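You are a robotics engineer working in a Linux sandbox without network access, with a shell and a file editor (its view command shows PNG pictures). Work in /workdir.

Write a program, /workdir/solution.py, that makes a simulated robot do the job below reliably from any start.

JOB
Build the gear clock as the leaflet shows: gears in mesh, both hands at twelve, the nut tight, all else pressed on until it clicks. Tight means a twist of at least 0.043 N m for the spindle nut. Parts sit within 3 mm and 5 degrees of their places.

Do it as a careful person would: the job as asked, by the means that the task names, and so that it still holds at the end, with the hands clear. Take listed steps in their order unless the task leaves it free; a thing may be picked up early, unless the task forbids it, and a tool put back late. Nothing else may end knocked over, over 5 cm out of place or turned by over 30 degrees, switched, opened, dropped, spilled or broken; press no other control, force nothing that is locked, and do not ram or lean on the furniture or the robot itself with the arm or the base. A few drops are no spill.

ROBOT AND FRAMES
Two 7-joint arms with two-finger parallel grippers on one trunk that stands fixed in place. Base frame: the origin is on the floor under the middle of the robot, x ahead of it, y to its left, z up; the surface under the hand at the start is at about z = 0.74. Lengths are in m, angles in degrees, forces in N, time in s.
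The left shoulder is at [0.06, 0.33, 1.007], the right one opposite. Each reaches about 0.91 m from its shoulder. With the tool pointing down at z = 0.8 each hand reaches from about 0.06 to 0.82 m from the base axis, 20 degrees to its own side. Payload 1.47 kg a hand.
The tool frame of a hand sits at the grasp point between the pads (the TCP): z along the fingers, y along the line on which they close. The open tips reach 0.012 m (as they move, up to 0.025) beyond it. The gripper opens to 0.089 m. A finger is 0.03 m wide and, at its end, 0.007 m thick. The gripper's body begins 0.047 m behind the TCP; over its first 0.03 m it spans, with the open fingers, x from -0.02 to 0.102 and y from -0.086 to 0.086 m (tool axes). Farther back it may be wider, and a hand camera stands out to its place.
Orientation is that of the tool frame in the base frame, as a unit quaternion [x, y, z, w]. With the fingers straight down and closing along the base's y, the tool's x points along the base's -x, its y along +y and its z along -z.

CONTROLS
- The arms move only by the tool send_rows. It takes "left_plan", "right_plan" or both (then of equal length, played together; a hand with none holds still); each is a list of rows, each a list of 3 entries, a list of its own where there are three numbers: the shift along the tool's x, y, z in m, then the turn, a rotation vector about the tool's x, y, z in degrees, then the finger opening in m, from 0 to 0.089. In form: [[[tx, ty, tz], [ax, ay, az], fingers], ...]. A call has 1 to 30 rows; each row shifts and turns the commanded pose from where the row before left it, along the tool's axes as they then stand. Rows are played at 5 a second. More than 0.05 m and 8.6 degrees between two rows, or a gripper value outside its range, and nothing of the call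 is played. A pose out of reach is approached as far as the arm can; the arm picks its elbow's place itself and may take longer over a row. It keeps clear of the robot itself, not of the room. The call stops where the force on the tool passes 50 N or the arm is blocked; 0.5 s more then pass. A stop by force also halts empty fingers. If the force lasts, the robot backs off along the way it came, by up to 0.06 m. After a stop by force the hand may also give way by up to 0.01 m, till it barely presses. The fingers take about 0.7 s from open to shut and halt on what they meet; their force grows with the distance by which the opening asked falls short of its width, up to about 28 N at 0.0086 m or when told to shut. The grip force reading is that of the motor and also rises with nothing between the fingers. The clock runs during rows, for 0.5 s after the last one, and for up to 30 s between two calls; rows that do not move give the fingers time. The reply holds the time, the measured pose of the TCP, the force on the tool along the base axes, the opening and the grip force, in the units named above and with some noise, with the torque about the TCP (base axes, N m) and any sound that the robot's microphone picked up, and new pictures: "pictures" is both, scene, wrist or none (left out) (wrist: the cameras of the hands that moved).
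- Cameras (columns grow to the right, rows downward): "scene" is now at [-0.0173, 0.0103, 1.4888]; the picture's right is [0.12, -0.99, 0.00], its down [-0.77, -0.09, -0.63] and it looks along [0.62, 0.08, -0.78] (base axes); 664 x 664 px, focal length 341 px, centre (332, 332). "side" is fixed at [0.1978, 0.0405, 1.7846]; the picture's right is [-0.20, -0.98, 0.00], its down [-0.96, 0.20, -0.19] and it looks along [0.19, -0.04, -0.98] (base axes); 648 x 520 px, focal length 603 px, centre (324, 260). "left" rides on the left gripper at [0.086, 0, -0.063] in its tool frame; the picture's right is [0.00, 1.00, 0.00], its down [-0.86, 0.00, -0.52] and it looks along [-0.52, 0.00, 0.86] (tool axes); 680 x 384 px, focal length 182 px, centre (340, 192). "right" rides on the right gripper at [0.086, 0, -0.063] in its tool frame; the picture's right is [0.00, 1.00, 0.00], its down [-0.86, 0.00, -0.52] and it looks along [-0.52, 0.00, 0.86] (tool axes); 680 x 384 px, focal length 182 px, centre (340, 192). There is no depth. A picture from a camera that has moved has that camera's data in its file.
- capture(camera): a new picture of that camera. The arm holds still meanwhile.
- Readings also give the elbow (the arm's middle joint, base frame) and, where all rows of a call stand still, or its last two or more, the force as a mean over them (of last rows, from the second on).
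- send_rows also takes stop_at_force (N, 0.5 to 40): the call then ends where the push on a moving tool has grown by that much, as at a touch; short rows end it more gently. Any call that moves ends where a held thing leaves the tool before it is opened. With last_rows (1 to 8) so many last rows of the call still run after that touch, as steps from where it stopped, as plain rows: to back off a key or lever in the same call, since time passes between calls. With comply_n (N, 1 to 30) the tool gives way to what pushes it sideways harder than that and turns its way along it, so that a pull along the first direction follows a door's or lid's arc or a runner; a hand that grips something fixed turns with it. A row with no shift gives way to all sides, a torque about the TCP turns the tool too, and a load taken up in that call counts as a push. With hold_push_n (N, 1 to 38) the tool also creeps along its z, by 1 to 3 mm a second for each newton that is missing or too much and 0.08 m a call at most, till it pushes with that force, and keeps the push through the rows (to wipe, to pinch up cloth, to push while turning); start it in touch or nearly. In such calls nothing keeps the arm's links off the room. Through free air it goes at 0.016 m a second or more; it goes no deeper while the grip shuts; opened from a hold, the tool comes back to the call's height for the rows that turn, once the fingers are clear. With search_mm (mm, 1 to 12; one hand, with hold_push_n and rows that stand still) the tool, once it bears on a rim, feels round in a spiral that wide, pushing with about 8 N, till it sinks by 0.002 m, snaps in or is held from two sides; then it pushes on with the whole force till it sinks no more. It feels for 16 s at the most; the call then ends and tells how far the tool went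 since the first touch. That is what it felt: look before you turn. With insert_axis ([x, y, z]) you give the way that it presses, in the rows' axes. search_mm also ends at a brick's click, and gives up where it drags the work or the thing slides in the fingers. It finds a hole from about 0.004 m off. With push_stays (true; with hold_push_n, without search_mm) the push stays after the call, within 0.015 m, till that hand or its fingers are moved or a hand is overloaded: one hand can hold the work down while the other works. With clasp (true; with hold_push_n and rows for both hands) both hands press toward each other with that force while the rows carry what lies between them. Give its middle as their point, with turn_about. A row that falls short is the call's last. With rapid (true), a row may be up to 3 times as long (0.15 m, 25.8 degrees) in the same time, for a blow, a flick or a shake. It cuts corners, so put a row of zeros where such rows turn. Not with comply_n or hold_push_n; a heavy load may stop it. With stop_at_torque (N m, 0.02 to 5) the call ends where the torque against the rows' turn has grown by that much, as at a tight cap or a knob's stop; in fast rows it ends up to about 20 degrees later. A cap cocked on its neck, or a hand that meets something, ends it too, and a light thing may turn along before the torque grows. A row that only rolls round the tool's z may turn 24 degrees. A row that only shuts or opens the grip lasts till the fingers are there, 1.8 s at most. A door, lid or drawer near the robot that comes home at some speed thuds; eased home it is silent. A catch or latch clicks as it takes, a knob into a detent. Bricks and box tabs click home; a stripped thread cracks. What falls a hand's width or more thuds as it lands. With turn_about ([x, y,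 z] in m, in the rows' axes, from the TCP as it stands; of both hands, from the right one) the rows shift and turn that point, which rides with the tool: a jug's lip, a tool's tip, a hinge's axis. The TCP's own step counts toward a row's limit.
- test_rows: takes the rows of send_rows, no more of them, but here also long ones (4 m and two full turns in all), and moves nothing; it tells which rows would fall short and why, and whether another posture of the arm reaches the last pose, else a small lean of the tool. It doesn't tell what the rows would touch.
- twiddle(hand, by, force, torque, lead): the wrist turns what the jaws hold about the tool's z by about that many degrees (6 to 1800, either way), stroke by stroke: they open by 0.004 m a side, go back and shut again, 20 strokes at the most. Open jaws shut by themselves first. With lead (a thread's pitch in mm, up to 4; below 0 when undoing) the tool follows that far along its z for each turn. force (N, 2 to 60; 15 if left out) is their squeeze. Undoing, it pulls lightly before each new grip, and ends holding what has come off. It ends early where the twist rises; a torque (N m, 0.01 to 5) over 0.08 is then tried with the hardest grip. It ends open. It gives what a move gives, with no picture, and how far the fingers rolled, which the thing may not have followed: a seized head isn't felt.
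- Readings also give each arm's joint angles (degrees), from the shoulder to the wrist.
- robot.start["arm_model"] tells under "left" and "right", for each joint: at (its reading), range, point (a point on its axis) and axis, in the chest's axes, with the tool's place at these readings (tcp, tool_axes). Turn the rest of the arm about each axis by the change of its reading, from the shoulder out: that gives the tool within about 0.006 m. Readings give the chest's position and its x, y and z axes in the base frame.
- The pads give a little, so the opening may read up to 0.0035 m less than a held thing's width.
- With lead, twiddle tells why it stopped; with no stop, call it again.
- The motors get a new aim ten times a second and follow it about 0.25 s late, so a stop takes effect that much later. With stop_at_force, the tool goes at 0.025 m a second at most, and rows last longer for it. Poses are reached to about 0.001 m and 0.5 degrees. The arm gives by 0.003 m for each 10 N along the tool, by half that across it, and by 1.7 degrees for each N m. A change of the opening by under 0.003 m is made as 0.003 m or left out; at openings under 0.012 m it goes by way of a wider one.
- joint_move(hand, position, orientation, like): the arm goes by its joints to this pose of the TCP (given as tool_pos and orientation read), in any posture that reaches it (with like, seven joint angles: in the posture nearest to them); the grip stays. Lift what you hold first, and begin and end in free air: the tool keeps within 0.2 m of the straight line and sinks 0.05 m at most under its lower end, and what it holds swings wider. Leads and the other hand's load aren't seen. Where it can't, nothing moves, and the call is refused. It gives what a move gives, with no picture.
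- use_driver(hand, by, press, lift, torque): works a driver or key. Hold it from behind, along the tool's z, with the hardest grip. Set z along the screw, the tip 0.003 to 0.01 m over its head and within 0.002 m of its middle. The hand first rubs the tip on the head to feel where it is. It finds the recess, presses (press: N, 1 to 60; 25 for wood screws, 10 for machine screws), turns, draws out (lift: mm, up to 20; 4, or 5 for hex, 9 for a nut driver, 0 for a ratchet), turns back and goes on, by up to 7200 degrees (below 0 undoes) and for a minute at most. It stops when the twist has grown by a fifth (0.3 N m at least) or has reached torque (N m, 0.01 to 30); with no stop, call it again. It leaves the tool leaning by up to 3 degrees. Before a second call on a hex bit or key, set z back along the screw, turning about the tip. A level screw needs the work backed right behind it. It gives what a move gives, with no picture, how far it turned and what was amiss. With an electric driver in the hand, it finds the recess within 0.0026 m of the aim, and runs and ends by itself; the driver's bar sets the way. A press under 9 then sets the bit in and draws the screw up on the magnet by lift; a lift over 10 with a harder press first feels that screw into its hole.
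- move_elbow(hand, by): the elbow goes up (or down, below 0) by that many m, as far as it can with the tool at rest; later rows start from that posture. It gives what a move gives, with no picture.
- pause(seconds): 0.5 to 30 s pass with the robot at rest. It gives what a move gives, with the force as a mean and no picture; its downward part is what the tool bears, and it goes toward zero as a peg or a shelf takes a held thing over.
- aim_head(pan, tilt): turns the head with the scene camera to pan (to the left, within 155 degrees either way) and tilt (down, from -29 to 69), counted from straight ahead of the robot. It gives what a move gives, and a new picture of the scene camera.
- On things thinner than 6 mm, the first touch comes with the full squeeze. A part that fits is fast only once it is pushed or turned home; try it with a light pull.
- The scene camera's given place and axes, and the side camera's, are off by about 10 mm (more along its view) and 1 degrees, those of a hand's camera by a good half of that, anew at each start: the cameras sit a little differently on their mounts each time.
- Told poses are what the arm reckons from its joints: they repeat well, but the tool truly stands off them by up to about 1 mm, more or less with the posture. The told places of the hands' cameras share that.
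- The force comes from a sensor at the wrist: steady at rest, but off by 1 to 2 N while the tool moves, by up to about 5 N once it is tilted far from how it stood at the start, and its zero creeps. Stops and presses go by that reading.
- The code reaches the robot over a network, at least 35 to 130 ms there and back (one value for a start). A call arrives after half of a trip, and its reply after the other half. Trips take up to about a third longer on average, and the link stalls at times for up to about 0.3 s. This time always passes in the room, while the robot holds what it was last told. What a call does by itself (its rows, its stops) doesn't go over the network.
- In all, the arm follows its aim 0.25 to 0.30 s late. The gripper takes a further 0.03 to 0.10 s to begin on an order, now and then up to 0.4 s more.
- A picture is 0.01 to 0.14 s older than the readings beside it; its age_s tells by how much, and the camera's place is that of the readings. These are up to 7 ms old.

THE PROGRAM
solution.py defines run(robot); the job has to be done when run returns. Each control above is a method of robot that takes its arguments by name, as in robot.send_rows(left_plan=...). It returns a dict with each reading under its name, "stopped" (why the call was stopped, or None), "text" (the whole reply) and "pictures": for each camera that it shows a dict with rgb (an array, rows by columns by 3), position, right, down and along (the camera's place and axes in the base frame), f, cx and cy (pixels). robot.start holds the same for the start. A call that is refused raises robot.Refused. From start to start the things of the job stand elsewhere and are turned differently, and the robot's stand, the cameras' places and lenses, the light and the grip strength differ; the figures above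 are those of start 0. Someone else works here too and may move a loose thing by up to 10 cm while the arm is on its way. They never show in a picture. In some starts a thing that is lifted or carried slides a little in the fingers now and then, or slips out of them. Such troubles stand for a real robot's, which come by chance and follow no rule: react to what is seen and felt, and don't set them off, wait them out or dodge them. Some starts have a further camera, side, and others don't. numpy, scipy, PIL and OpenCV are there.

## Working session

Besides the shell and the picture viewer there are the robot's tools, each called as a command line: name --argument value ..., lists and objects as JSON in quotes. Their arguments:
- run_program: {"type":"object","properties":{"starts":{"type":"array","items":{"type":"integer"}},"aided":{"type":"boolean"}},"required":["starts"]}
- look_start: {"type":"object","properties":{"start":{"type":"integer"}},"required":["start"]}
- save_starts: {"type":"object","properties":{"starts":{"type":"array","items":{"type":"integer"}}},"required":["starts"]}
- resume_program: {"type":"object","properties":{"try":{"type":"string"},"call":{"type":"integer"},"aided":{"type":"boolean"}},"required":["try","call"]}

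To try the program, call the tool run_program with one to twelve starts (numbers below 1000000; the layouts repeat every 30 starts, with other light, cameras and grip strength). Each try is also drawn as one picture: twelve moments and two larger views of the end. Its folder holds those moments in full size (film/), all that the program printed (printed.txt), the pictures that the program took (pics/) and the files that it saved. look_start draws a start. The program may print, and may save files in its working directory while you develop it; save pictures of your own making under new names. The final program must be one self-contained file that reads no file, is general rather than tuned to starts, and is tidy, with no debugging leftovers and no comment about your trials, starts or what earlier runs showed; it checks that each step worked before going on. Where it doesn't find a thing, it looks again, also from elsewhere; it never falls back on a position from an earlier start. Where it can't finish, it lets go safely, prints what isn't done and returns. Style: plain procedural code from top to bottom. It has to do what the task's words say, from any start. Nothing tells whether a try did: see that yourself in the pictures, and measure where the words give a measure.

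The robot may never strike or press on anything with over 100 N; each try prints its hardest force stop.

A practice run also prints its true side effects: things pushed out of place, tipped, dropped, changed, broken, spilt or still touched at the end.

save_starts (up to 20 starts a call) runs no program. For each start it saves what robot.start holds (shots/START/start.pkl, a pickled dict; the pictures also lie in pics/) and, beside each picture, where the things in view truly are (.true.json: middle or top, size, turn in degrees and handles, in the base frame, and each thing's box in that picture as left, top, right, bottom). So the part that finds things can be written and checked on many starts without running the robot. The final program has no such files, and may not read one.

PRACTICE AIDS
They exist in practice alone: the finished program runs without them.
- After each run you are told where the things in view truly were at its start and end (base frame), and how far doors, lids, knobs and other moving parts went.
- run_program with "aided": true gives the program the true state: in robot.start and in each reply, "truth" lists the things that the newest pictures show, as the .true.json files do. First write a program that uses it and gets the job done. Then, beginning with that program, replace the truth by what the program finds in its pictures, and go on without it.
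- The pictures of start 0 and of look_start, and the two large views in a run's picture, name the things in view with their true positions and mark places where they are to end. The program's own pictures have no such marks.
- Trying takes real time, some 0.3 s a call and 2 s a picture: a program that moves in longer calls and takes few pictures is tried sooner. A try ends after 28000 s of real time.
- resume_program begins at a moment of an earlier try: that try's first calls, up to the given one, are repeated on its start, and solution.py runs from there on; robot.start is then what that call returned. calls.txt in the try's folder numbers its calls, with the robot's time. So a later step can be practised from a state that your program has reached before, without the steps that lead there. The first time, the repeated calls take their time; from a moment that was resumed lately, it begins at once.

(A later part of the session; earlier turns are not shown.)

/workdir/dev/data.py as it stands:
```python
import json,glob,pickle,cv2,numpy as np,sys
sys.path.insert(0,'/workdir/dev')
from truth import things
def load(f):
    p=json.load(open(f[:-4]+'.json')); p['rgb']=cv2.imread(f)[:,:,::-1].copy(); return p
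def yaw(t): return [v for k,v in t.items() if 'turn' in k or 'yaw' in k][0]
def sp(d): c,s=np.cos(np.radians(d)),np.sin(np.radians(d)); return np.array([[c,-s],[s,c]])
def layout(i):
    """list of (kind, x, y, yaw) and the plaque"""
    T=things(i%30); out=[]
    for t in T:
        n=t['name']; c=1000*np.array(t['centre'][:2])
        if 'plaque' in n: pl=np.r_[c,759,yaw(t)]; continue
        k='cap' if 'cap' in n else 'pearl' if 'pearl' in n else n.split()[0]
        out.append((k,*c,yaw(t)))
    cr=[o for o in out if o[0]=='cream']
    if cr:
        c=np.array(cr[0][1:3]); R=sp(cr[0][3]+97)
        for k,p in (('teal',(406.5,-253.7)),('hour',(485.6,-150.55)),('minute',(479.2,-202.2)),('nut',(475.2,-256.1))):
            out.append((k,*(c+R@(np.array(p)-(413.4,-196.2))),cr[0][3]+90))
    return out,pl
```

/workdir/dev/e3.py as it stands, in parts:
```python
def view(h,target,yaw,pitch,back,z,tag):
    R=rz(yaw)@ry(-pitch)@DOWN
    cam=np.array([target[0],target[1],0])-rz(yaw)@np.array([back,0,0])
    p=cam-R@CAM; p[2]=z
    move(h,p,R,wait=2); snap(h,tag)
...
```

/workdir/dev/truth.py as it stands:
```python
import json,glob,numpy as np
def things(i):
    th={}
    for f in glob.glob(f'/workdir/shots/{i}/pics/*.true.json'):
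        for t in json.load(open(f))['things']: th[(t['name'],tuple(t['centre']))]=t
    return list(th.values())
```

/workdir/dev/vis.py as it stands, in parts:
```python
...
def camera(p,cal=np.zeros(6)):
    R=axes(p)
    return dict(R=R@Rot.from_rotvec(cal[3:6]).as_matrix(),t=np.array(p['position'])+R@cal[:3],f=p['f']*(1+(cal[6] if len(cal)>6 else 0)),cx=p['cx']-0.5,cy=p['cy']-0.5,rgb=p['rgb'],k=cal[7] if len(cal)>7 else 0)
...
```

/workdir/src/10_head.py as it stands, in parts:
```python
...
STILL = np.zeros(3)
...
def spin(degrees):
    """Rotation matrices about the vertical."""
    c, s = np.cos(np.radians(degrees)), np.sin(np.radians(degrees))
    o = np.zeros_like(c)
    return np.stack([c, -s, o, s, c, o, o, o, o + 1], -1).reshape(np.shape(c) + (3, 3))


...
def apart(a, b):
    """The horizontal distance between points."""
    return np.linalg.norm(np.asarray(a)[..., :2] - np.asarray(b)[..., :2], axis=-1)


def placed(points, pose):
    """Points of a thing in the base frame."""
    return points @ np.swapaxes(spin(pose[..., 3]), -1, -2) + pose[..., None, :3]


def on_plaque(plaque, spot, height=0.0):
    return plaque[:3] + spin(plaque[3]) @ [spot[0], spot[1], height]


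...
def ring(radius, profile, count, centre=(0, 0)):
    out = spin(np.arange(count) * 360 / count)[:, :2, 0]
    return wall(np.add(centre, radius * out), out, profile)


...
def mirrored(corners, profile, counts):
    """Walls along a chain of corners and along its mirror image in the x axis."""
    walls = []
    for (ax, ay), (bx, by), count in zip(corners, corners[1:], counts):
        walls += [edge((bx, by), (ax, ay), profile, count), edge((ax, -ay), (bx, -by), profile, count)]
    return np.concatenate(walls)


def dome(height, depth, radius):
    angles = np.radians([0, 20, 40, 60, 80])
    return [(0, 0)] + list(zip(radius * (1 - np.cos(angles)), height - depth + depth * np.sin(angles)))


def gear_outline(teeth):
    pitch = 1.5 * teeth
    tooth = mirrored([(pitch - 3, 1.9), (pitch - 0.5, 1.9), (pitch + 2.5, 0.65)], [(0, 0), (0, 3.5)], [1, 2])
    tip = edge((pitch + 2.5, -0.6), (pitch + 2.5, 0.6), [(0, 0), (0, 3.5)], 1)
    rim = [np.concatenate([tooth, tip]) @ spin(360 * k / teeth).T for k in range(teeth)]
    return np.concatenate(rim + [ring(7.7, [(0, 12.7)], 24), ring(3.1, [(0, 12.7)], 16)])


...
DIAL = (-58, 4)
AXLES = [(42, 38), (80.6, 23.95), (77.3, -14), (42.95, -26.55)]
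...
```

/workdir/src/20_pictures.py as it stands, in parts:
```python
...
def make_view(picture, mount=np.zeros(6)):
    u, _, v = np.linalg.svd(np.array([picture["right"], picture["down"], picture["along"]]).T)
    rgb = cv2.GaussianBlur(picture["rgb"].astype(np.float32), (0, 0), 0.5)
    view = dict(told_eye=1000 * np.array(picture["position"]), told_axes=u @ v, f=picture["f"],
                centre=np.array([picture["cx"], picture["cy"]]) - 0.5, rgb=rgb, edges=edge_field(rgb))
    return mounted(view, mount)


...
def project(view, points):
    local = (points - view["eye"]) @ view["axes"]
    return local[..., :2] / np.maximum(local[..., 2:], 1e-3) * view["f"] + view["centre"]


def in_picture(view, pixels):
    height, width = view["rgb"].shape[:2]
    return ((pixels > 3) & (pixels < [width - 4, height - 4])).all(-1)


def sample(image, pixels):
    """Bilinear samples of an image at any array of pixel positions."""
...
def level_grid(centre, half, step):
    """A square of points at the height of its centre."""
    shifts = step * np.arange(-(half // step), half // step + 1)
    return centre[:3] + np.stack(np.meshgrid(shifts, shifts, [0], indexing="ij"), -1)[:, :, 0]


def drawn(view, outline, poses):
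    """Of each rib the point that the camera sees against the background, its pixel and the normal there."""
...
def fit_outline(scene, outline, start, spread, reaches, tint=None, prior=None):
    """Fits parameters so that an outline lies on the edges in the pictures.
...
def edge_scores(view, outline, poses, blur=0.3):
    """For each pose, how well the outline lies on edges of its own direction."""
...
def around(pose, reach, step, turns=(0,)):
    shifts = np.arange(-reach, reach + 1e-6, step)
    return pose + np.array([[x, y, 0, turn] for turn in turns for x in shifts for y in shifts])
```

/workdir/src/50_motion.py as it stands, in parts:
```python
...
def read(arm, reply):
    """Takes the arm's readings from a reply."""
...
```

```bash
cd /workdir && cat > src/15_parts.py <<'EOF'


def make_part(fit, outline, period, width, height, radius, tips, tone):
    """period: turn after which it looks the same; width: finger gap on it; tips: fingertips over its foot."""
    return SimpleNamespace(fit=fit, outline=outline, period=period, width=width, height=height, radius=radius,
                           tips=tips, tone=np.array(tone))


def gear(teeth, tone):
    return make_part("mesh", gear_outline(teeth), 360 / teeth, 15.7, 13, 1.5 * teeth + 2.5, 6, tone)


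def knob(fit, radius, profile, width, tone):
    return make_part(fit, ring(radius, profile, 48), 0, width, profile[-1][1], radius, 2.5, tone)


def clock_hand(radius, bore, blade, counts):
    hub = np.concatenate([ring(radius, [(0, 0), (0, 8.8)], 40), ring(bore, [(0, 8.8)], 16)])
    outline = np.concatenate([hub, mirrored(blade, [(0, 0), (0, 1.2)], counts)])
    return make_part("click", outline, 360, 2 * radius, 9, radius, 2.5, (-0.08, 0.2, -1.6))


def rose(tone):
    body = ring(13.1, [(0, 0), (0, 8.5), (-1.2, 11), (-1.2, 13)], 60)
    outline = np.concatenate([body, ring(1.2, [(0, 18.3)], 8), ring(5, [(0, 19.5)], 12)])
    return make_part("click", outline, 0, 29, 21, 14.5, 6.5, tone)


# Tones are logarithms of red to green, blue to green and green, relative to the dial's colour.
PARTS = {
    "brass gear": gear(16, (0.14, -0.42, -0.23)),
    "silver gear": gear(11, (-0.06, 0.16, -0.25)),
    "copper gear": gear(14, (0.46, -0.25, -0.88)),
    "black gear": gear(10, (-0.05, 0.17, -1.2)),
    "cap": knob("click", 6.4, dome(12.1, 4.3, 6.4), 12.9, (0.66, 0.16, -1.15)),
    "pearl": knob("click", 6.05, dome(13.3, 4.4, 6.05), 11.7, (0, 0.09, -0.19)),
    "hour hand": clock_hand(8.45, 4.3, [(9, 1.25), (16, 1.25), (20, 5), (29, 0)], [4, 4, 7]),
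    "minute hand": clock_hand(6.95, 3.25, [(8, 1.25), (26, 1.25), (30, 3), (39, 0)], [10, 3, 6]),
    "nut": knob("screw", 6.9, [(0, 0), (0, 10), (2, 10.8)], 13.7, (0.2, -0.45, -0.55)),
    "cream rose": rose((0.04, -0.02, -0.48)),
    "pink rose": rose((0.35, 0.16, -0.87)),
    "brown rose": rose((0.36, -0.14, -1.44)),
    "teal rose": rose((-0.49, 0.11, -0.76)),
}
TRAY_TONE = np.array([-0.06, 0.12, -0.64])
TRAY_DEPTH, TABLE_DEPTH, DIAL_HEIGHT = 12.5, 18.5, 2.3


def make_step(name, spot, pin, home):
    """spot: place on the plaque; pin: height of the pin there; home: height of the part's foot when it is home."""
    return SimpleNamespace(name=name, part=PARTS[name], spot=np.array(spot), pin=pin, home=home, yaw=None)


def leaflet_steps():
    steps = [make_step(name + " gear", axle, 20.3, 1.1)
             for name, axle in zip(("brass", "silver", "copper", "black"), AXLES)]
    steps += [make_step("cap", axle, 20.3, 14.1) for axle in AXLES]
    steps += [make_step("pearl", DIAL + 47 * spin(angle)[:2, 0], 7.8, 2.3) for angle in (90, 0, -90, 180)]
    steps += [make_step(name, DIAL, 30, home) for name, home in (("hour hand", 4), ("minute hand", 13.1), ("nut", 22.2))]
    roses = ("cream", (-1, 64)), ("pink", (102, 56.3)), ("brown", (102, -55.8)), ("teal", (6, -61))
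    return steps + [make_step(name + " rose", spot, 5.5, 0) for name, spot in roses]
EOF
cat > src/40_find.py <<'EOF'


# Seeing the parts

def tone_of(colours):
    logs = np.log(colours + 5)
    return np.stack([logs[..., 0] - logs[..., 1], logs[..., 2] - logs[..., 1], logs[..., 1]], -1)


def tone_at(view, points):
    return tone_of(np.median(sample(view["rgb"], project(view, points)), 0))


def tone_gap(a, b):
    return np.linalg.norm((a - b) * [1, 1, 0.22], axis=-1)


def busy(view, points):
    """How strong the edges are at points, from 0 to 1."""
    return np.linalg.norm(sample(view["edges"], project(view, points)), axis=-1)


def circles(radii, height):
    return np.concatenate([ring(radius, [(0, height)], 16)[:, 1] for radius in radii])


def at_level(view, point, level):
    """Where the line of sight through a point meets a height."""
    return point + (point - view["eye"]) * (level - point[2]) / (point[2] - view["eye"][2])


def fit_part(view, part, guess, reach, swing):
    """A part's pose within a reach and a swing of a guess, and how well its outline fits there."""
    swing = min(swing, part.period / 2)
    poses = around(guess, reach, 1.25, np.linspace(-swing, swing, 1 + 2 * int(np.ceil(swing / 4))))
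    pose = poses[edge_scores(view, part.outline, poses, 0.7).argmax()]
    pose, _ = fit_outline(lambda trial: [(view, trial)], part.outline, pose, [2, 2, 0.01, 5], [1.5, 1.2, 1.2])
    return pose, edge_scores(view, part.outline, pose)


def lumps(view, white, part, centre, half):
    """Points at the height of a centre where something of a part's size and about its colour stands out."""
    grid = level_grid(centre, half + 36, 2)
    span = apart(level_grid(STILL, 36, 2), STILL)
    core, halo = span < part.radius, (span > part.radius + 3) & (span < part.radius + 9)
    pattern = (core / core.sum() - halo / halo.sum()).astype(np.float32)
    scores = cv2.matchTemplate(busy(view, grid), pattern, cv2.TM_CCORR)
    grid = grid[18:-18, 18:-18]
    peaks = (scores == cv2.dilate(scores, np.ones((7, 7)))) & (scores > 0.1) & in_picture(view, project(view, grid))
    inner = circles(part.width * np.array([0.15, 0.3]), 0)
    points = grid[peaks][np.argsort(-scores[peaks])]
    return [point for point in points if tone_gap(tone_at(view, point + inner) - white, part.tone) < 0.4][:10]


def ground_under(view, white, plaque, point):
    """The height of what lies under a point: dial, plaque, tray or table."""
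    local = (at_level(view, point, plaque[2] + 5) - plaque[:3]) @ spin(plaque[3])
    if (abs(local[:2]) < [123, 83]).all():
        return plaque[2] + DIAL_HEIGHT * (apart(local, DIAL) < 59)
    tones = tone_of(sample(view["rgb"], project(view, point + circles([22, 30], 0)))) - white
    return plaque[2] - (TRAY_DEPTH if np.mean(tone_gap(tones, TRAY_TONE) < 0.17) > 0.3 else TABLE_DEPTH)


def likeness(view, white, part, guess, reach):
    """A part's best pose near a guess, and how well shape and colour there agree with it."""
    pose, score = fit_part(view, part, guess, reach, 180)
    tone = tone_at(view, placed(circles(part.width * np.array([0.15, 0.25, 0.35]), 0.7 * part.height), pose)) - white
    if "CANDS" in globals(): CANDS.append((part, pose, score, tone))  #dev
    return pose, score - 0.6 * tone_gap(tone, part.tone)


def spot_parts(view, white, plaque, part, centre, half, fitted):
    """Poses of the loose, upright parts of a kind near a centre. fitted: middles and radii of those on the plaque."""
    found = []
    for point in lumps(view, white, part, np.r_[centre[:2], plaque[2] - TRAY_DEPTH + part.height / 2], half):
        if any(apart(at_level(view, middle, point[2]), point) < radius + 3 for middle, radius in fitted):
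            continue
        ground = ground_under(view, white, plaque, point)
        guess = np.r_[at_level(view, point, ground + part.height / 2)[:2], ground, 0]
        pose, score = likeness(view, white, part, guess, 5)
        rivals = (likeness(view, white, other, pose, 1.25)[1] for other in PARTS.values()
                  if other is not part and tone_gap(other.tone, part.tone) < 0.45)
        if score > 0.25 and all(rival < score for rival in rivals):
            found.append(pose)
            log("   spotted", pose, score)  #dev
        elif score > 0.15: log("   rejected", pose, score)  #dev
    return found


def free_spot(view, pose, part, allowed):
    """The roomiest allowed point of the surface that a part stands on, or None."""
    grid = level_grid(pose, 200, 2)
    bare = ((busy(view, grid) < 0.4) & in_picture(view, project(view, grid))).astype(np.uint8)
    bare = cv2.erode(bare, np.ones((3, 3)), borderValue=0)
    _, labels = cv2.connectedComponents(bare, connectivity=4)
    beside = labels[(apart(grid, pose) < part.radius + 16) & (labels > 0)]
    if not len(beside):
        return None
    room = 2 * cv2.distanceTransform(bare, cv2.DIST_L2, 5) * (labels == np.bincount(beside).argmax()) * allowed(grid)
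    return grid[np.unravel_index(room.argmax(), room.shape)] if room.max() > part.radius + 6 else None
EOF
cat > dev/t8.py <<'EOF'
import sys,pickle,time; sys.path.insert(0,'dev')
for f in ('10_head','15_parts','20_pictures','30_plaque','40_find'): exec(open(f'src/{f}.py').read())
from data import *
import re
np.set_printoptions(suppress=True, linewidth=220, precision=2)
def log(*a): pass
T={k:[] for k in PARTS}; F={k:[] for k in PARTS}; tt=[]
for run in sys.argv[1:]:
    st=int(run.split('start')[1]); parts,pl=layout(st)
    res={l.split()[1]:[float(x) for x in re.findall(r'float64\((.*?)\)',l)] for l in open(f'runs/{run}/log.txt') if l.startswith('RESULT')}
    for h in ('left','right'):
        fs=sorted(glob.glob(f'runs/{run}/pics/*_{h}.png')); m=np.array(res[h][4:])
        white=tone_at(make_view(load(fs[1]),m),placed(circles([22,28],2.3)+[*DIAL,0],pl))
        for f in fs[-3:]:
            v=make_view(load(f),m); c=np.r_[(v['eye']+v['axes'][:,2]*160)[:2],746.5]
            for name,part in PARTS.items():
                CANDS=[]; t0=time.time(); found=spot_parts(v,white,pl,part,c,150,[]); dt=time.time()-t0; tt.append(dt)
                mine=[p for p in parts if p[0]==name.split()[0]]
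                for q,pose,score,tone in CANDS:
                    if q is not part: continue
                    gap=tone_gap(tone,part.tone)
                    ok=any(apart(pose,p[1:3])<3.5 for p in mine); acc=any(pose is q for q in found)
                    (T if ok else F)[name].append((score,gap,score-.6*gap,acc,*tone))
                    if acc and not ok: print('FALSE',f,name,pose,np.array([score,gap]),min(apart(pose,p[1:3]) for p in mine).round(1))
                for p in mine:
                    px=project(v,np.array([*p[1:3],746]))
                    if 20<px[0]<660 and 20<px[1]<205 and abs(np.array(p[1:3])-c[:2]).max()<145 and not any(apart(q,p[1:3])<3.5 for q in found): print('MISS',f,name,px,[(x[0] is part,x[2].round(2),x[3]) for x in CANDS if apart(x[1],p[1:3])<8][:3])
for k in PARTS:
    t=np.array(T[k]); f=np.array(F[k]).reshape(-1,7)
    print(k,len(t),'like',np.percentile(t[:,2],[0,50,100]),'gap',t[:,1].max().round(2),'tone',t[:,4:].mean(0),'| false',np.sort(f[:,2])[-4:])
print('time',np.mean(tt),np.max(tt))
EOF
python3 dev/t8.py 011_start24 011_start11
```

```text
MISS runs/011_start24/pics/035_left.png brass gear [365.66 140.86] [(True, np.float64(0.69), array([ 0.18, -0.51, -0.49], dtype=float32)), (False, np.float64(0.18), array([ 0.18, -0.46, -0.47], dtype=float32)), (False, np.float64(0.65), array([ 0.17, -0.47, -0.63], dtype=float32))]
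MISS runs/011_start24/pics/061_right.png hour hand [390.41 168.37] []
MISS runs/011_start24/pics/061_right.png minute hand [350.48 179.45] []
MISS runs/011_start24/pics/061_right.png pink rose [242.96 159.64] []
MISS runs/011_start24/pics/063_right.png cream rose [296.32 199.88] []
MISS runs/011_start24/pics/066_right.png hour hand [425.99 113.1 ] []
MISS runs/011_start24/pics/066_right.png minute hand [359.41 139.52] []
FALSE runs/011_start24/pics/066_right.png pink rose [ 550.6  -265.29  746.5    -0.  ] [0.44 0.07] 3.7
MISS runs/011_start24/pics/066_right.png pink rose [182.67 117.49] [(True, np.float64(0.44), array([ 0.34,  0.19, -1.15], dtype=float32)), (False, np.float64(0.03), array([ 0.33,  0.18, -1.32], dtype=float32)), (False, np.float64(0.02), array([ 0.35,  0.18, -1.32], dtype=float32))]
FALSE runs/011_start11/pics/033_left.png pearl [600.8 432.2 746.5   0. ] [0.74 0.63] 615.8
MISS runs/011_start11/pics/038_left.png black gear [280.88  96.18] [(True, np.float64(0.4), array([ 0.04,  0.13, -0.69], dtype=float32)), (False, np.float64(0.25), array([ 0.04,  0.13, -0.7 ], dtype=float32)), (False, np.float64(0.5), array([ 0.04,  0.13, -1.03], dtype=float32))]
FALSE runs/011_start11/pics/038_left.png minute hand [664.2  366.62 746.5  -63.5 ] [0.41 0.23] 562.2
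MISS runs/011_start11/pics/061_right.png cream rose [325.64 158.16] []
MISS runs/011_start11/pics/061_right.png brown rose [365.35 126.66] []
FALSE runs/011_start11/pics/063_right.png pearl [ 499.07 -277.68  740.5    -0.  ] [0.49 0.14] 7.4
MISS runs/011_start11/pics/063_right.png pearl [299.93 162.36] []
FALSE runs/011_start11/pics/063_right.png brown rose [ 526.87 -155.06  740.5     0.  ] [0.42 0.11] 4.4
MISS runs/011_start11/pics/063_right.png brown rose [338.14 203.95] [(True, np.float64(0.42), array([ 0.46, -0.14, -1.58], dtype=float32)), (False, np.float64(0.06), array([ 0.48, -0.18, -1.74], dtype=float32)), (False, np.float64(0.06), array([ 0.5 , -0.22, -1.75], dtype=float32))]
FALSE runs/011_start11/pics/063_right.png teal rose [ 555.02 -272.33  740.5    -0.  ] [0.48 0.14] 7.3
MISS runs/011_start11/pics/066_right.png minute hand [370.25 164.66] []
MISS runs/011_start11/pics/066_right.png nut [328.08 202.16] []
MISS runs/011_start11/pics/066_right.png pink rose [228.54 196.45] []
brass gear 4 like [0.44 0.61 0.68] gap 0.22 tone [ 0.16 -0.47 -0.46] | false [-0.01 -0.01  0.01  0.01]
silver gear 6 like [0.32 0.53 0.7 ] gap 0.11 tone [-0.04  0.16 -0.21] | false [0.12 0.13 0.13 0.16]
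copper gear 4 like [0.3  0.47 0.63] gap 0.13 tone [ 0.51 -0.28 -0.91] | false [-0.01 -0.01 -0.01 -0.  ]
black gear 5 like [0.32 0.4  0.53] gap 0.15 tone [-0.02  0.16 -1.03] | false [0.26 0.28 0.29 0.31]
cap 31 like [0.08 0.7  0.77] gap 0.27 tone [ 0.7   0.14 -1.32] | false [0.08 0.09 0.12 0.17]
pearl 16 like [0.42 0.66 0.78] gap 0.15 tone [ 0.05  0.08 -0.39] | false [0.36 0.41 0.41 0.48]
hour hand 2 like [0.54 0.57 0.59] gap 0.19 tone [ 0.07  0.17 -1.57] | false [0.2  0.22 0.24 0.26]
minute hand 4 like [0.42 0.51 0.57] gap 0.22 tone [-0.03  0.22 -2.32] | false [0.19 0.21 0.21 0.27]
nut 3 like [0.52 0.64 0.71] gap 0.15 tone [ 0.21 -0.5  -0.66] | false [0.14 0.15 0.18 0.21]
cream rose 4 like [-0.13  0.51  0.56] gap 0.37 tone [ 0.09 -0.03 -0.95] | false [0.18 0.18 0.18 0.19]
pink rose 1 like [0.15 0.15 0.15] gap 0.1 tone [ 0.33  0.18 -1.3 ] | false [0.28 0.36 0.4  0.44]
brown rose 3 like [0.28 0.29 0.42] gap 0.21 tone [ 0.41 -0.14 -1.54] | false [0.27 0.34 0.35 0.44]
teal rose 7 like [0.13 0.34 0.43] gap 0.17 tone [-0.45  0.1  -1.04] | false [0.09 0.13 0.17 0.4 ]
time 0.3124234401262723 1.560112476348877
```

```bash
cd /workdir && cat > dev/t12.py <<'EOF'
import sys,pickle,re; sys.path.insert(0,'dev')
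for f in ('10_head','15_parts','20_pictures','30_plaque','40_find'): exec(open(f'src/{f}.py').read())
from data import *
def mount(run,h): return np.array({l.split()[1]:[float(x) for x in re.findall(r'float64\((.*?)\)',l)] for l in open(f'runs/{run}/log.txt') if l.startswith('RESULT')}[h][4:])
rows=[]
for f in ('runs/011_start24/pics/061_right.png','runs/011_start11/pics/061_right.png','runs/011_start11/pics/066_right.png'):
    v=make_view(load(f),mount(f.split('/')[1],'right')); c=np.r_[(v['eye']+v['axes'][:,2]*190)[:2],752]
    g=level_grid(c,170,1)
    im=sample(v['rgb'],project(v,g))[:,:,::-1].astype('u1'); b=busy(v,g); ims=[im,cv2.cvtColor((255*b).astype('u1'),8)]
    for r in (7,14.5):
        span = apart(level_grid(STILL, 36, 1), STILL)
        core, halo = span < r, (span > r + 3) & (span < r + 9)
        s=cv2.filter2D(b,-1,(core / core.sum() - halo / halo.sum()).astype(np.float32))
        ims.append(cv2.cvtColor(np.clip(s*600,0,255).astype('u1'),8))
    rows.append(np.hstack(ims))
cv2.imwrite('dev/a.png',np.vstack(rows))
EOF
python3 dev/t12.py
```

```text
(no output)
```

View /workdir/dev/a.png

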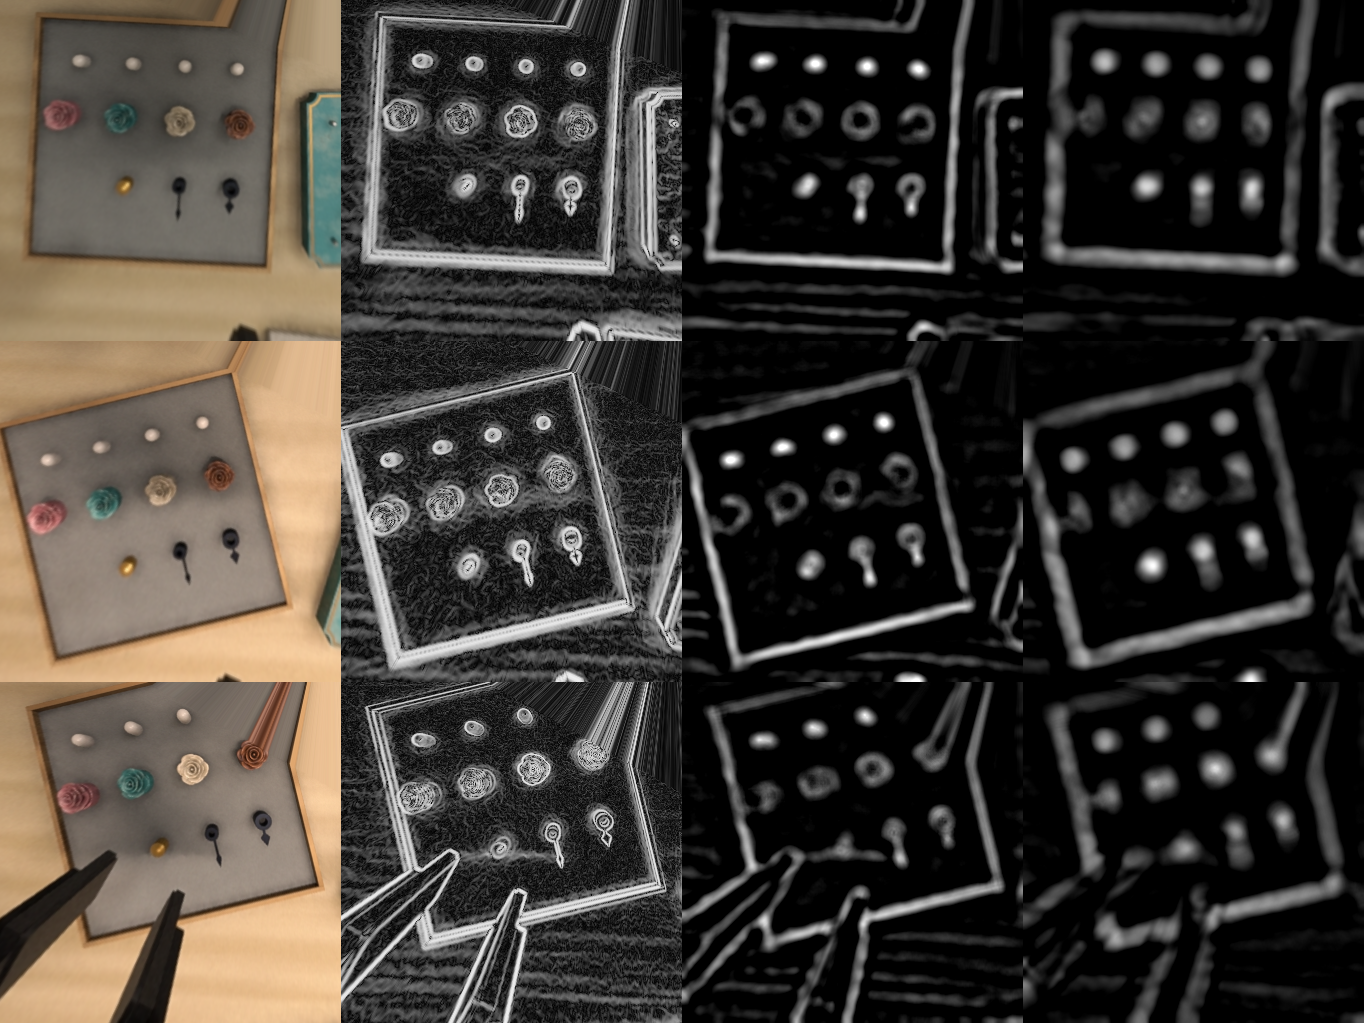

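```bash
cd /workdir && python3 - <<'EOF'
import re
s=open('src/40_find.py').read()
a=s.index('def lumps'); b=s.index('def ground_under')
s=s[:a]+'''def lumps(view, white, part, centre, half):
    """Points at the height of a centre where something of about a part's size and colour stands out."""
    grid = level_grid(centre, half + 36, 2)
    pixels = project(view, grid)
    colours = sample(view["rgb"], pixels)
    tones = tone_of(colours)
    contrast = np.linalg.norm(tones - tone_of(cv2.medianBlur(colours.astype(np.uint8), 41) + 0.0), axis=-1)
    alike = np.exp(-(tone_gap(tones - white, part.tone) / 0.3) ** 2)
    stuff = alike * np.clip(np.maximum(contrast / 0.3, 2 * busy(view, grid) - 0.6), 0, 1) * in_picture(view, pixels)
    span = apart(level_grid(STILL, 36, 2), STILL)
    core, halo = span < part.radius, (span > part.radius + 3) & (span < part.radius + 9)
    pattern = core / core.sum() - halo / halo.sum()
    scores = cv2.matchTemplate(stuff.astype(np.float32), pattern.astype(np.float32), cv2.TM_CCORR)
    peaks = (scores == cv2.dilate(scores, np.ones((7, 7)))) & (scores > max(0.1, 0.3 * scores.max()))
    return grid[18:-18, 18:-18][peaks][np.argsort(-scores[peaks])[:10]]


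'''+s[b:]
open('src/40_find.py','w').write(s)
EOF
python3 dev/t8.py 011_start24 011_start11 | cut -c1-260
```

```text
FALSE runs/011_start24/pics/033_left.png nut [515.92 331.63 746.5    0.  ] [0.35 0.03] 544.6
FALSE runs/011_start24/pics/033_left.png nut [512.37 309.47 746.5   -0.  ] [0.32 0.05] 523.6
FALSE runs/011_start24/pics/033_left.png nut [520.89 321.76 746.5   -0.  ] [0.33 0.03] 534.0
MISS runs/011_start24/pics/035_left.png brass gear [365.66 140.86] [(True, np.float64(0.69), array([ 0.18, -0.51, -0.49], dtype=float32)), (False, np.float64(0.18), array([ 0.18, -0.46, -0.47], dtype=float32)), (False, np.float64(0.65), array([ 0.17, -0.47, -0
FALSE runs/011_start24/pics/035_left.png pearl [648.46 195.8  761.3    0.  ] [0.32 0.11] 318.0
FALSE runs/011_start24/pics/035_left.png nut [493.38 320.42 746.5    0.  ] [0.39 0.03] 538.6
FALSE runs/011_start24/pics/038_left.png cream rose [657.78 547.77 740.5   -0.  ] [0.33 0.1 ] 701.1
FALSE runs/011_start24/pics/063_right.png pearl [ 568.46 -154.68  746.5    -0.  ] [0.37 0.13] 65.9
FALSE runs/011_start24/pics/066_right.png pink rose [ 550.6  -265.29  746.5    -0.  ] [0.44 0.07] 3.7
MISS runs/011_start24/pics/066_right.png pink rose [182.67 117.49] [(True, np.float64(0.44), array([ 0.34,  0.19, -1.15], dtype=float32)), (False, np.float64(0.03), array([ 0.33,  0.18, -1.32], dtype=float32)), (False, np.float64(0.02), array([ 0.35,  0.18, -1
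FALSE runs/011_start11/pics/033_left.png pearl [475.6 339.  746.5   0. ] [0.41 0.11] 509.0
FALSE runs/011_start11/pics/033_left.png nut [495.84 280.52 746.5   -0.  ] [0.35 0.07] 537.9
FALSE runs/011_start11/pics/033_left.png nut [489.95 268.5  746.5   -0.  ] [0.29 0.05] 527.6
FALSE runs/011_start11/pics/033_left.png nut [488.04 266.46 746.5   -0.  ] [0.37 0.06] 526.1
FALSE runs/011_start11/pics/033_left.png nut [493.31 256.81 746.5    0.  ] [0.37 0.04] 515.4
MISS runs/011_start11/pics/038_left.png black gear [280.88  96.18] [(True, np.float64(0.41), array([ 0.03,  0.13, -0.69], dtype=float32)), (False, np.float64(0.26), array([ 0.03,  0.13, -0.7 ], dtype=float32)), (False, np.float64(0.5), array([ 0.03,  0.13, -1.
FALSE runs/011_start11/pics/038_left.png minute hand [664.26 366.58 746.5  -60.05] [0.41 0.23] 562.2
FALSE runs/011_start11/pics/061_right.png pearl [ 546.59 -215.08  746.5    -0.  ] [0.48 0.21] 62.9
FALSE runs/011_start11/pics/063_right.png pearl [ 499.07 -277.68  740.5    -0.  ] [0.49 0.14] 7.4
FALSE runs/011_start11/pics/063_right.png brown rose [ 526.78 -154.96  740.5     0.  ] [0.42 0.11] 4.3
MISS runs/011_start11/pics/063_right.png brown rose [338.14 203.95] [(True, np.float64(0.42), array([ 0.47, -0.15, -1.58], dtype=float32)), (False, np.float64(0.06), array([ 0.48, -0.19, -1.73], dtype=float32)), (False, np.float64(0.04), array([ 0.48, -0.27, -
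FALSE runs/011_start11/pics/063_right.png teal rose [ 555.1  -272.06  740.5     0.  ] [0.48 0.14] 7.1
FALSE runs/011_start11/pics/066_right.png cap [ 568.81 -342.45  740.5     0.  ] [0.43 0.22] 763.7
MISS runs/011_start11/pics/066_right.png pink rose [228.54 196.45] [(True, np.float64(0.28), array([ 0.45,  0.1 , -1.28], dtype=float32))]
brass gear 4 like [0.44 0.61 0.68] gap 0.22 tone [ 0.16 -0.47 -0.46] | false [-0.09 -0.07 -0.03  0.01]
silver gear 6 like [0.32 0.53 0.7 ] gap 0.11 tone [-0.04  0.16 -0.21] | false [0.11 0.11 0.13 0.17]
copper gear 6 like [-0.14  0.36  0.63] gap 0.57 tone [ 0.43 -0.24 -1.14] | false [-0.01  0.    0.01  0.02]
black gear 5 like [0.32 0.4  0.53] gap 0.15 tone [-0.02  0.16 -1.03] | false [0.26 0.29 0.3  0.31]
cap 21 like [0.08 0.7  0.77] gap 0.28 tone [ 0.71  0.14 -1.33] | false [0.17 0.22 0.3  0.3 ]
pearl 17 like [0.41 0.65 0.78] gap 0.17 tone [ 0.06  0.07 -0.41] | false [0.31 0.34 0.35 0.41]
hour hand 5 like [0.06 0.55 0.65] gap 0.19 tone [-0.02  0.18 -1.73] | false [0.23 0.24 0.26 0.27]
minute hand 7 like [0.43 0.54 0.6 ] gap 0.22 tone [-0.03  0.24 -2.16] | false [0.26 0.27 0.29 0.29]
nut 4 like [0.5  0.58 0.71] gap 0.28 tone [ 0.25 -0.54 -0.74] | false [0.33 0.33 0.34 0.37]
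cream rose 5 like [0.29 0.46 0.55] gap 0.17 tone [ 0.09 -0.03 -0.7 ] | false [0.18 0.19 0.24 0.27]
pink rose 3 like [0.2  0.37 0.4 ] gap 0.15 tone [ 0.43  0.13 -1.11] | false [0.25 0.37 0.4  0.42]
brown rose 4 like [0.29 0.31 0.42] gap 0.2 tone [ 0.42 -0.15 -1.51] | false [0.31 0.33 0.36 0.41]
teal rose 5 like [0.26 0.34 0.46] gap 0.17 tone [-0.45  0.11 -1.03] | false [0.18 0.19 0.19 0.4 ]
time 0.282060335843991 1.5551180839538574
```

```bash
cd /workdir && python3 - <<'EOF'
s=open('src/40_find.py').read()
a=s.index('def ground_under'); b=s.index('def free_spot')
s=s[:a]+'''def ground_under(view, palette, plaque, point):
    """The height of what lies under a point: dial, plaque, tray or table."""
    local = (at_level(view, point, plaque[2] + 5) - plaque[:3]) @ spin(plaque[3])
    if (abs(local[:2]) < [123, 83]).all():
        return plaque[2] + DIAL_HEIGHT * (apart(local, DIAL) < 59)
    tones = tone_of(sample(view["rgb"], project(view, point + circles([22, 30], 0))))
    like_tray = tone_gap(tones, palette.dial + TRAY_TONE) < tone_gap(tones, palette.table)
    return plaque[2] - (TRAY_DEPTH if like_tray.mean() > 0.4 else TABLE_DEPTH)


def likeness(view, palette, part, guess, reach):
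    """A part's best pose near a guess, and how well shape, colour and a clear surround agree with it."""
    pose, score = fit_part(view, part, guess, reach, 180)
    tone = tone_at(view, placed(circles(part.width * np.array([0.15, 0.25, 0.35]), 0.7 * part.height), pose))
    surround, _, _ = drawn(view, ring(part.radius + 4, [(0, 0), (0, 0.8 * part.height)], 48), pose)
    crowded = np.mean(busy(view, placed(surround, pose)) > 0.5)
    if "CANDS" in globals(): CANDS.append((part, pose, score, tone - palette.dial, crowded))  #dev
    return pose, score - 0.6 * tone_gap(tone - palette.dial, part.tone) - 0.8 * max(0, crowded - 0.25)


def spot_parts(view, palette, plaque, part, centre, half, fitted):
    """Poses of the loose, upright parts of a kind near a centre. fitted: middles and radii of those on the plaque."""
    found = []
    for point in lumps(view, palette, part, np.r_[centre[:2], plaque[2] - TRAY_DEPTH + part.height / 2], half):
        if any(apart(at_level(view, middle, point[2]), point) < radius + 3 for middle, radius in fitted):
            continue
        ground = ground_under(view, palette, plaque, point)
        guess = np.r_[at_level(view, point, ground + part.height / 2)[:2], ground, 0]
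        pose, score = likeness(view, palette, part, guess, 5)
        rivals = (likeness(view, palette, other, pose, 1.25)[1] for other in PARTS.values()
                  if other is not part and tone_gap(other.tone, part.tone) < 0.45 and other.radius > 0.7 * part.radius)
        if score > 0.18 and all(rival < score for rival in rivals):
            found.append((score, pose))
            log("   spotted", pose, score)  #dev
        elif score > 0.1: log("   rejected", pose, score)  #dev
    best = max((score for score, _ in found), default=0)
    return [pose for score, pose in found if score > 0.7 * best]


'''+s[b:]
s=s.replace('def lumps(view, white,','def lumps(view, palette,').replace('tones - white, part.tone','tones - palette.dial, part.tone')
s=s.replace('''def at_level(''','''def palette_of(view, plaque):
    """The tones that the dial and the table have for a camera."""
    fringe = np.array([[x, 97 * side, -TABLE_DEPTH] for x in range(-110, 111, 10) for side in (-1, 1)]
                      + [[137 * side, y, -TABLE_DEPTH] for y in range(-70, 71, 10) for side in (-1, 1)])
    tones = tone_of(sample(view["rgb"], project(view, placed(fringe, plaque))))
    return SimpleNamespace(dial=tone_at(view, on_plaque(plaque, DIAL) + circles([22, 28], DIAL_HEIGHT)),
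                           table=np.median(tones[tones[:, 2] >= np.median(tones[:, 2])], 0))


def at_level(''')
open('src/40_find.py','w').write(s)
s=open('dev/t8.py').read()
s=s.replace("white=tone_at(make_view(load(fs[1]),m),placed(circles([22,28],2.3)+[*DIAL,0],pl))","white=palette_of(make_view(load(fs[1]),m),pl); print(white.dial,white.table-white.dial)").replace("score,tone in CANDS","score,tone,cr in CANDS").replace("score-.6*gap,acc","score-.6*gap-.8*max(0,cr-.25),cr").replace("np.array([score,gap])","np.array([score,gap,cr])").replace("(x[0] is part,x[2].round(2),x[3])","(x[0] is part,np.r_[x[2],x[3],x[4]])").replace("'tone',t","'crowd',t[:,3].max().round(2),'tone',t")
open('dev/t8.py','w').write(s)
EOF
python3 dev/t8.py 011_start24 011_start11 | cut -c1-260
```

```text
[ 0.1  -0.2   5.12] [-0.01 -0.01 -0.42]
FALSE runs/011_start24/pics/035_left.png pearl [574.95 191.17 761.3   -0.  ] [0.23 0.08 0.25] 288.3
FALSE runs/011_start24/pics/035_left.png pearl [587.44 205.14 761.3    0.  ] [0.26 0.11 0.17] 304.9
FALSE runs/011_start24/pics/038_left.png minute hand [657.56 472.62 746.5   52.02] [0.29 0.17 0.19] 622.1
FALSE runs/011_start24/pics/038_left.png minute hand [721.4  420.85 740.5    6.93] [0.31 0.16 0.21] 577.8
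[ 0.1  -0.2   5.43] [-0.03  0.01 -0.39]
FALSE runs/011_start24/pics/066_right.png pink rose [ 550.6  -265.29  746.5    -0.  ] [0.44 0.07 0.08] 3.7
MISS runs/011_start24/pics/066_right.png pink rose [182.67 117.49] [(True, array([ 0.44,  0.34,  0.19, -1.15,  0.08])), (False, array([ 0.03,  0.33,  0.18, -1.32,  0.12])), (False, array([ 0.02,  0.35,  0.18, -1.32,  0.08]))]
[ 0.03 -0.13  5.51] [ 0.08 -0.06 -0.31]
FALSE runs/011_start11/pics/033_left.png pearl [475.6 339.  746.5   0. ] [0.41 0.11 0.38] 509.0
FALSE runs/011_start11/pics/033_left.png cream rose [646.32 465.1  740.5    0.  ] [0.23 0.08 0.15] 683.9
[ 0.   -0.15  5.56] [ 0.18 -0.1  -0.27]
MISS runs/011_start11/pics/061_right.png pearl [238.28 174.56] [(True, array([ 0.58,  0.12,  0.06, -0.29,  0.  ])), (False, array([ 0.12,  0.11,  0.06, -0.34,  0.  ])), (False, array([ 0.1 ,  0.11,  0.06, -0.36,  0.  ]))]
MISS runs/011_start11/pics/063_right.png pearl [255.2  189.83] [(True, array([ 0.49,  0.12,  0.05, -0.33,  0.  ])), (False, array([ 0.12,  0.12,  0.05, -0.39,  0.  ])), (False, array([ 0.13,  0.12,  0.05, -0.39,  0.  ]))]
brass gear 4 like [0.44 0.61 0.68] gap 0.22 crowd 0.0 tone [ 0.16 -0.47 -0.46] | false [-0.09 -0.07 -0.03  0.01]
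silver gear 6 like [0.32 0.53 0.7 ] gap 0.12 crowd 0.1 tone [-0.04  0.16 -0.21] | false [0.07 0.11 0.13 0.17]
copper gear 6 like [-0.14  0.36  0.63] gap 0.57 crowd 0.17 tone [ 0.43 -0.24 -1.14] | false [-0.01  0.    0.01  0.01]
black gear 5 like [0.32 0.4  0.53] gap 0.15 crowd 0.06 tone [-0.02  0.16 -1.03] | false [0.26 0.29 0.3  0.31]
cap 21 like [-0.06  0.69  0.77] gap 0.28 crowd 0.42 tone [ 0.71  0.14 -1.33] | false [0.04 0.04 0.07 0.09]
pearl 18 like [0.41 0.65 0.78] gap 0.16 crowd 0.0 tone [ 0.06  0.07 -0.41] | false [0.2  0.24 0.26 0.3 ]
hour hand 5 like [0.06 0.55 0.65] gap 0.19 crowd 0.21 tone [-0.02  0.18 -1.73] | false [0.22 0.24 0.26 0.27]
minute hand 7 like [0.43 0.54 0.6 ] gap 0.22 crowd 0.21 tone [-0.03  0.24 -2.16] | false [0.21 0.21 0.21 0.29]
nut 4 like [0.5  0.58 0.71] gap 0.28 crowd 0.12 tone [ 0.25 -0.54 -0.74] | false [0.1  0.12 0.12 0.16]
cream rose 5 like [0.29 0.46 0.55] gap 0.17 crowd 0.08 tone [ 0.09 -0.03 -0.7 ] | false [0.15 0.16 0.17 0.18]
pink rose 4 like [0.28 0.32 0.37] gap 0.15 crowd 0.35 tone [ 0.45  0.14 -1.05] | false [0.22 0.25 0.4  0.42]
brown rose 5 like [0.29 0.36 0.42] gap 0.13 crowd 0.19 tone [ 0.41 -0.14 -1.46] | false [0.24 0.24 0.33 0.41]
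teal rose 6 like [0.26 0.36 0.46] gap 0.17 crowd 0.06 tone [-0.44  0.1  -1.02] | false [0.16 0.16 0.17 0.19]
time 0.28893139270635754 1.647003173828125
```

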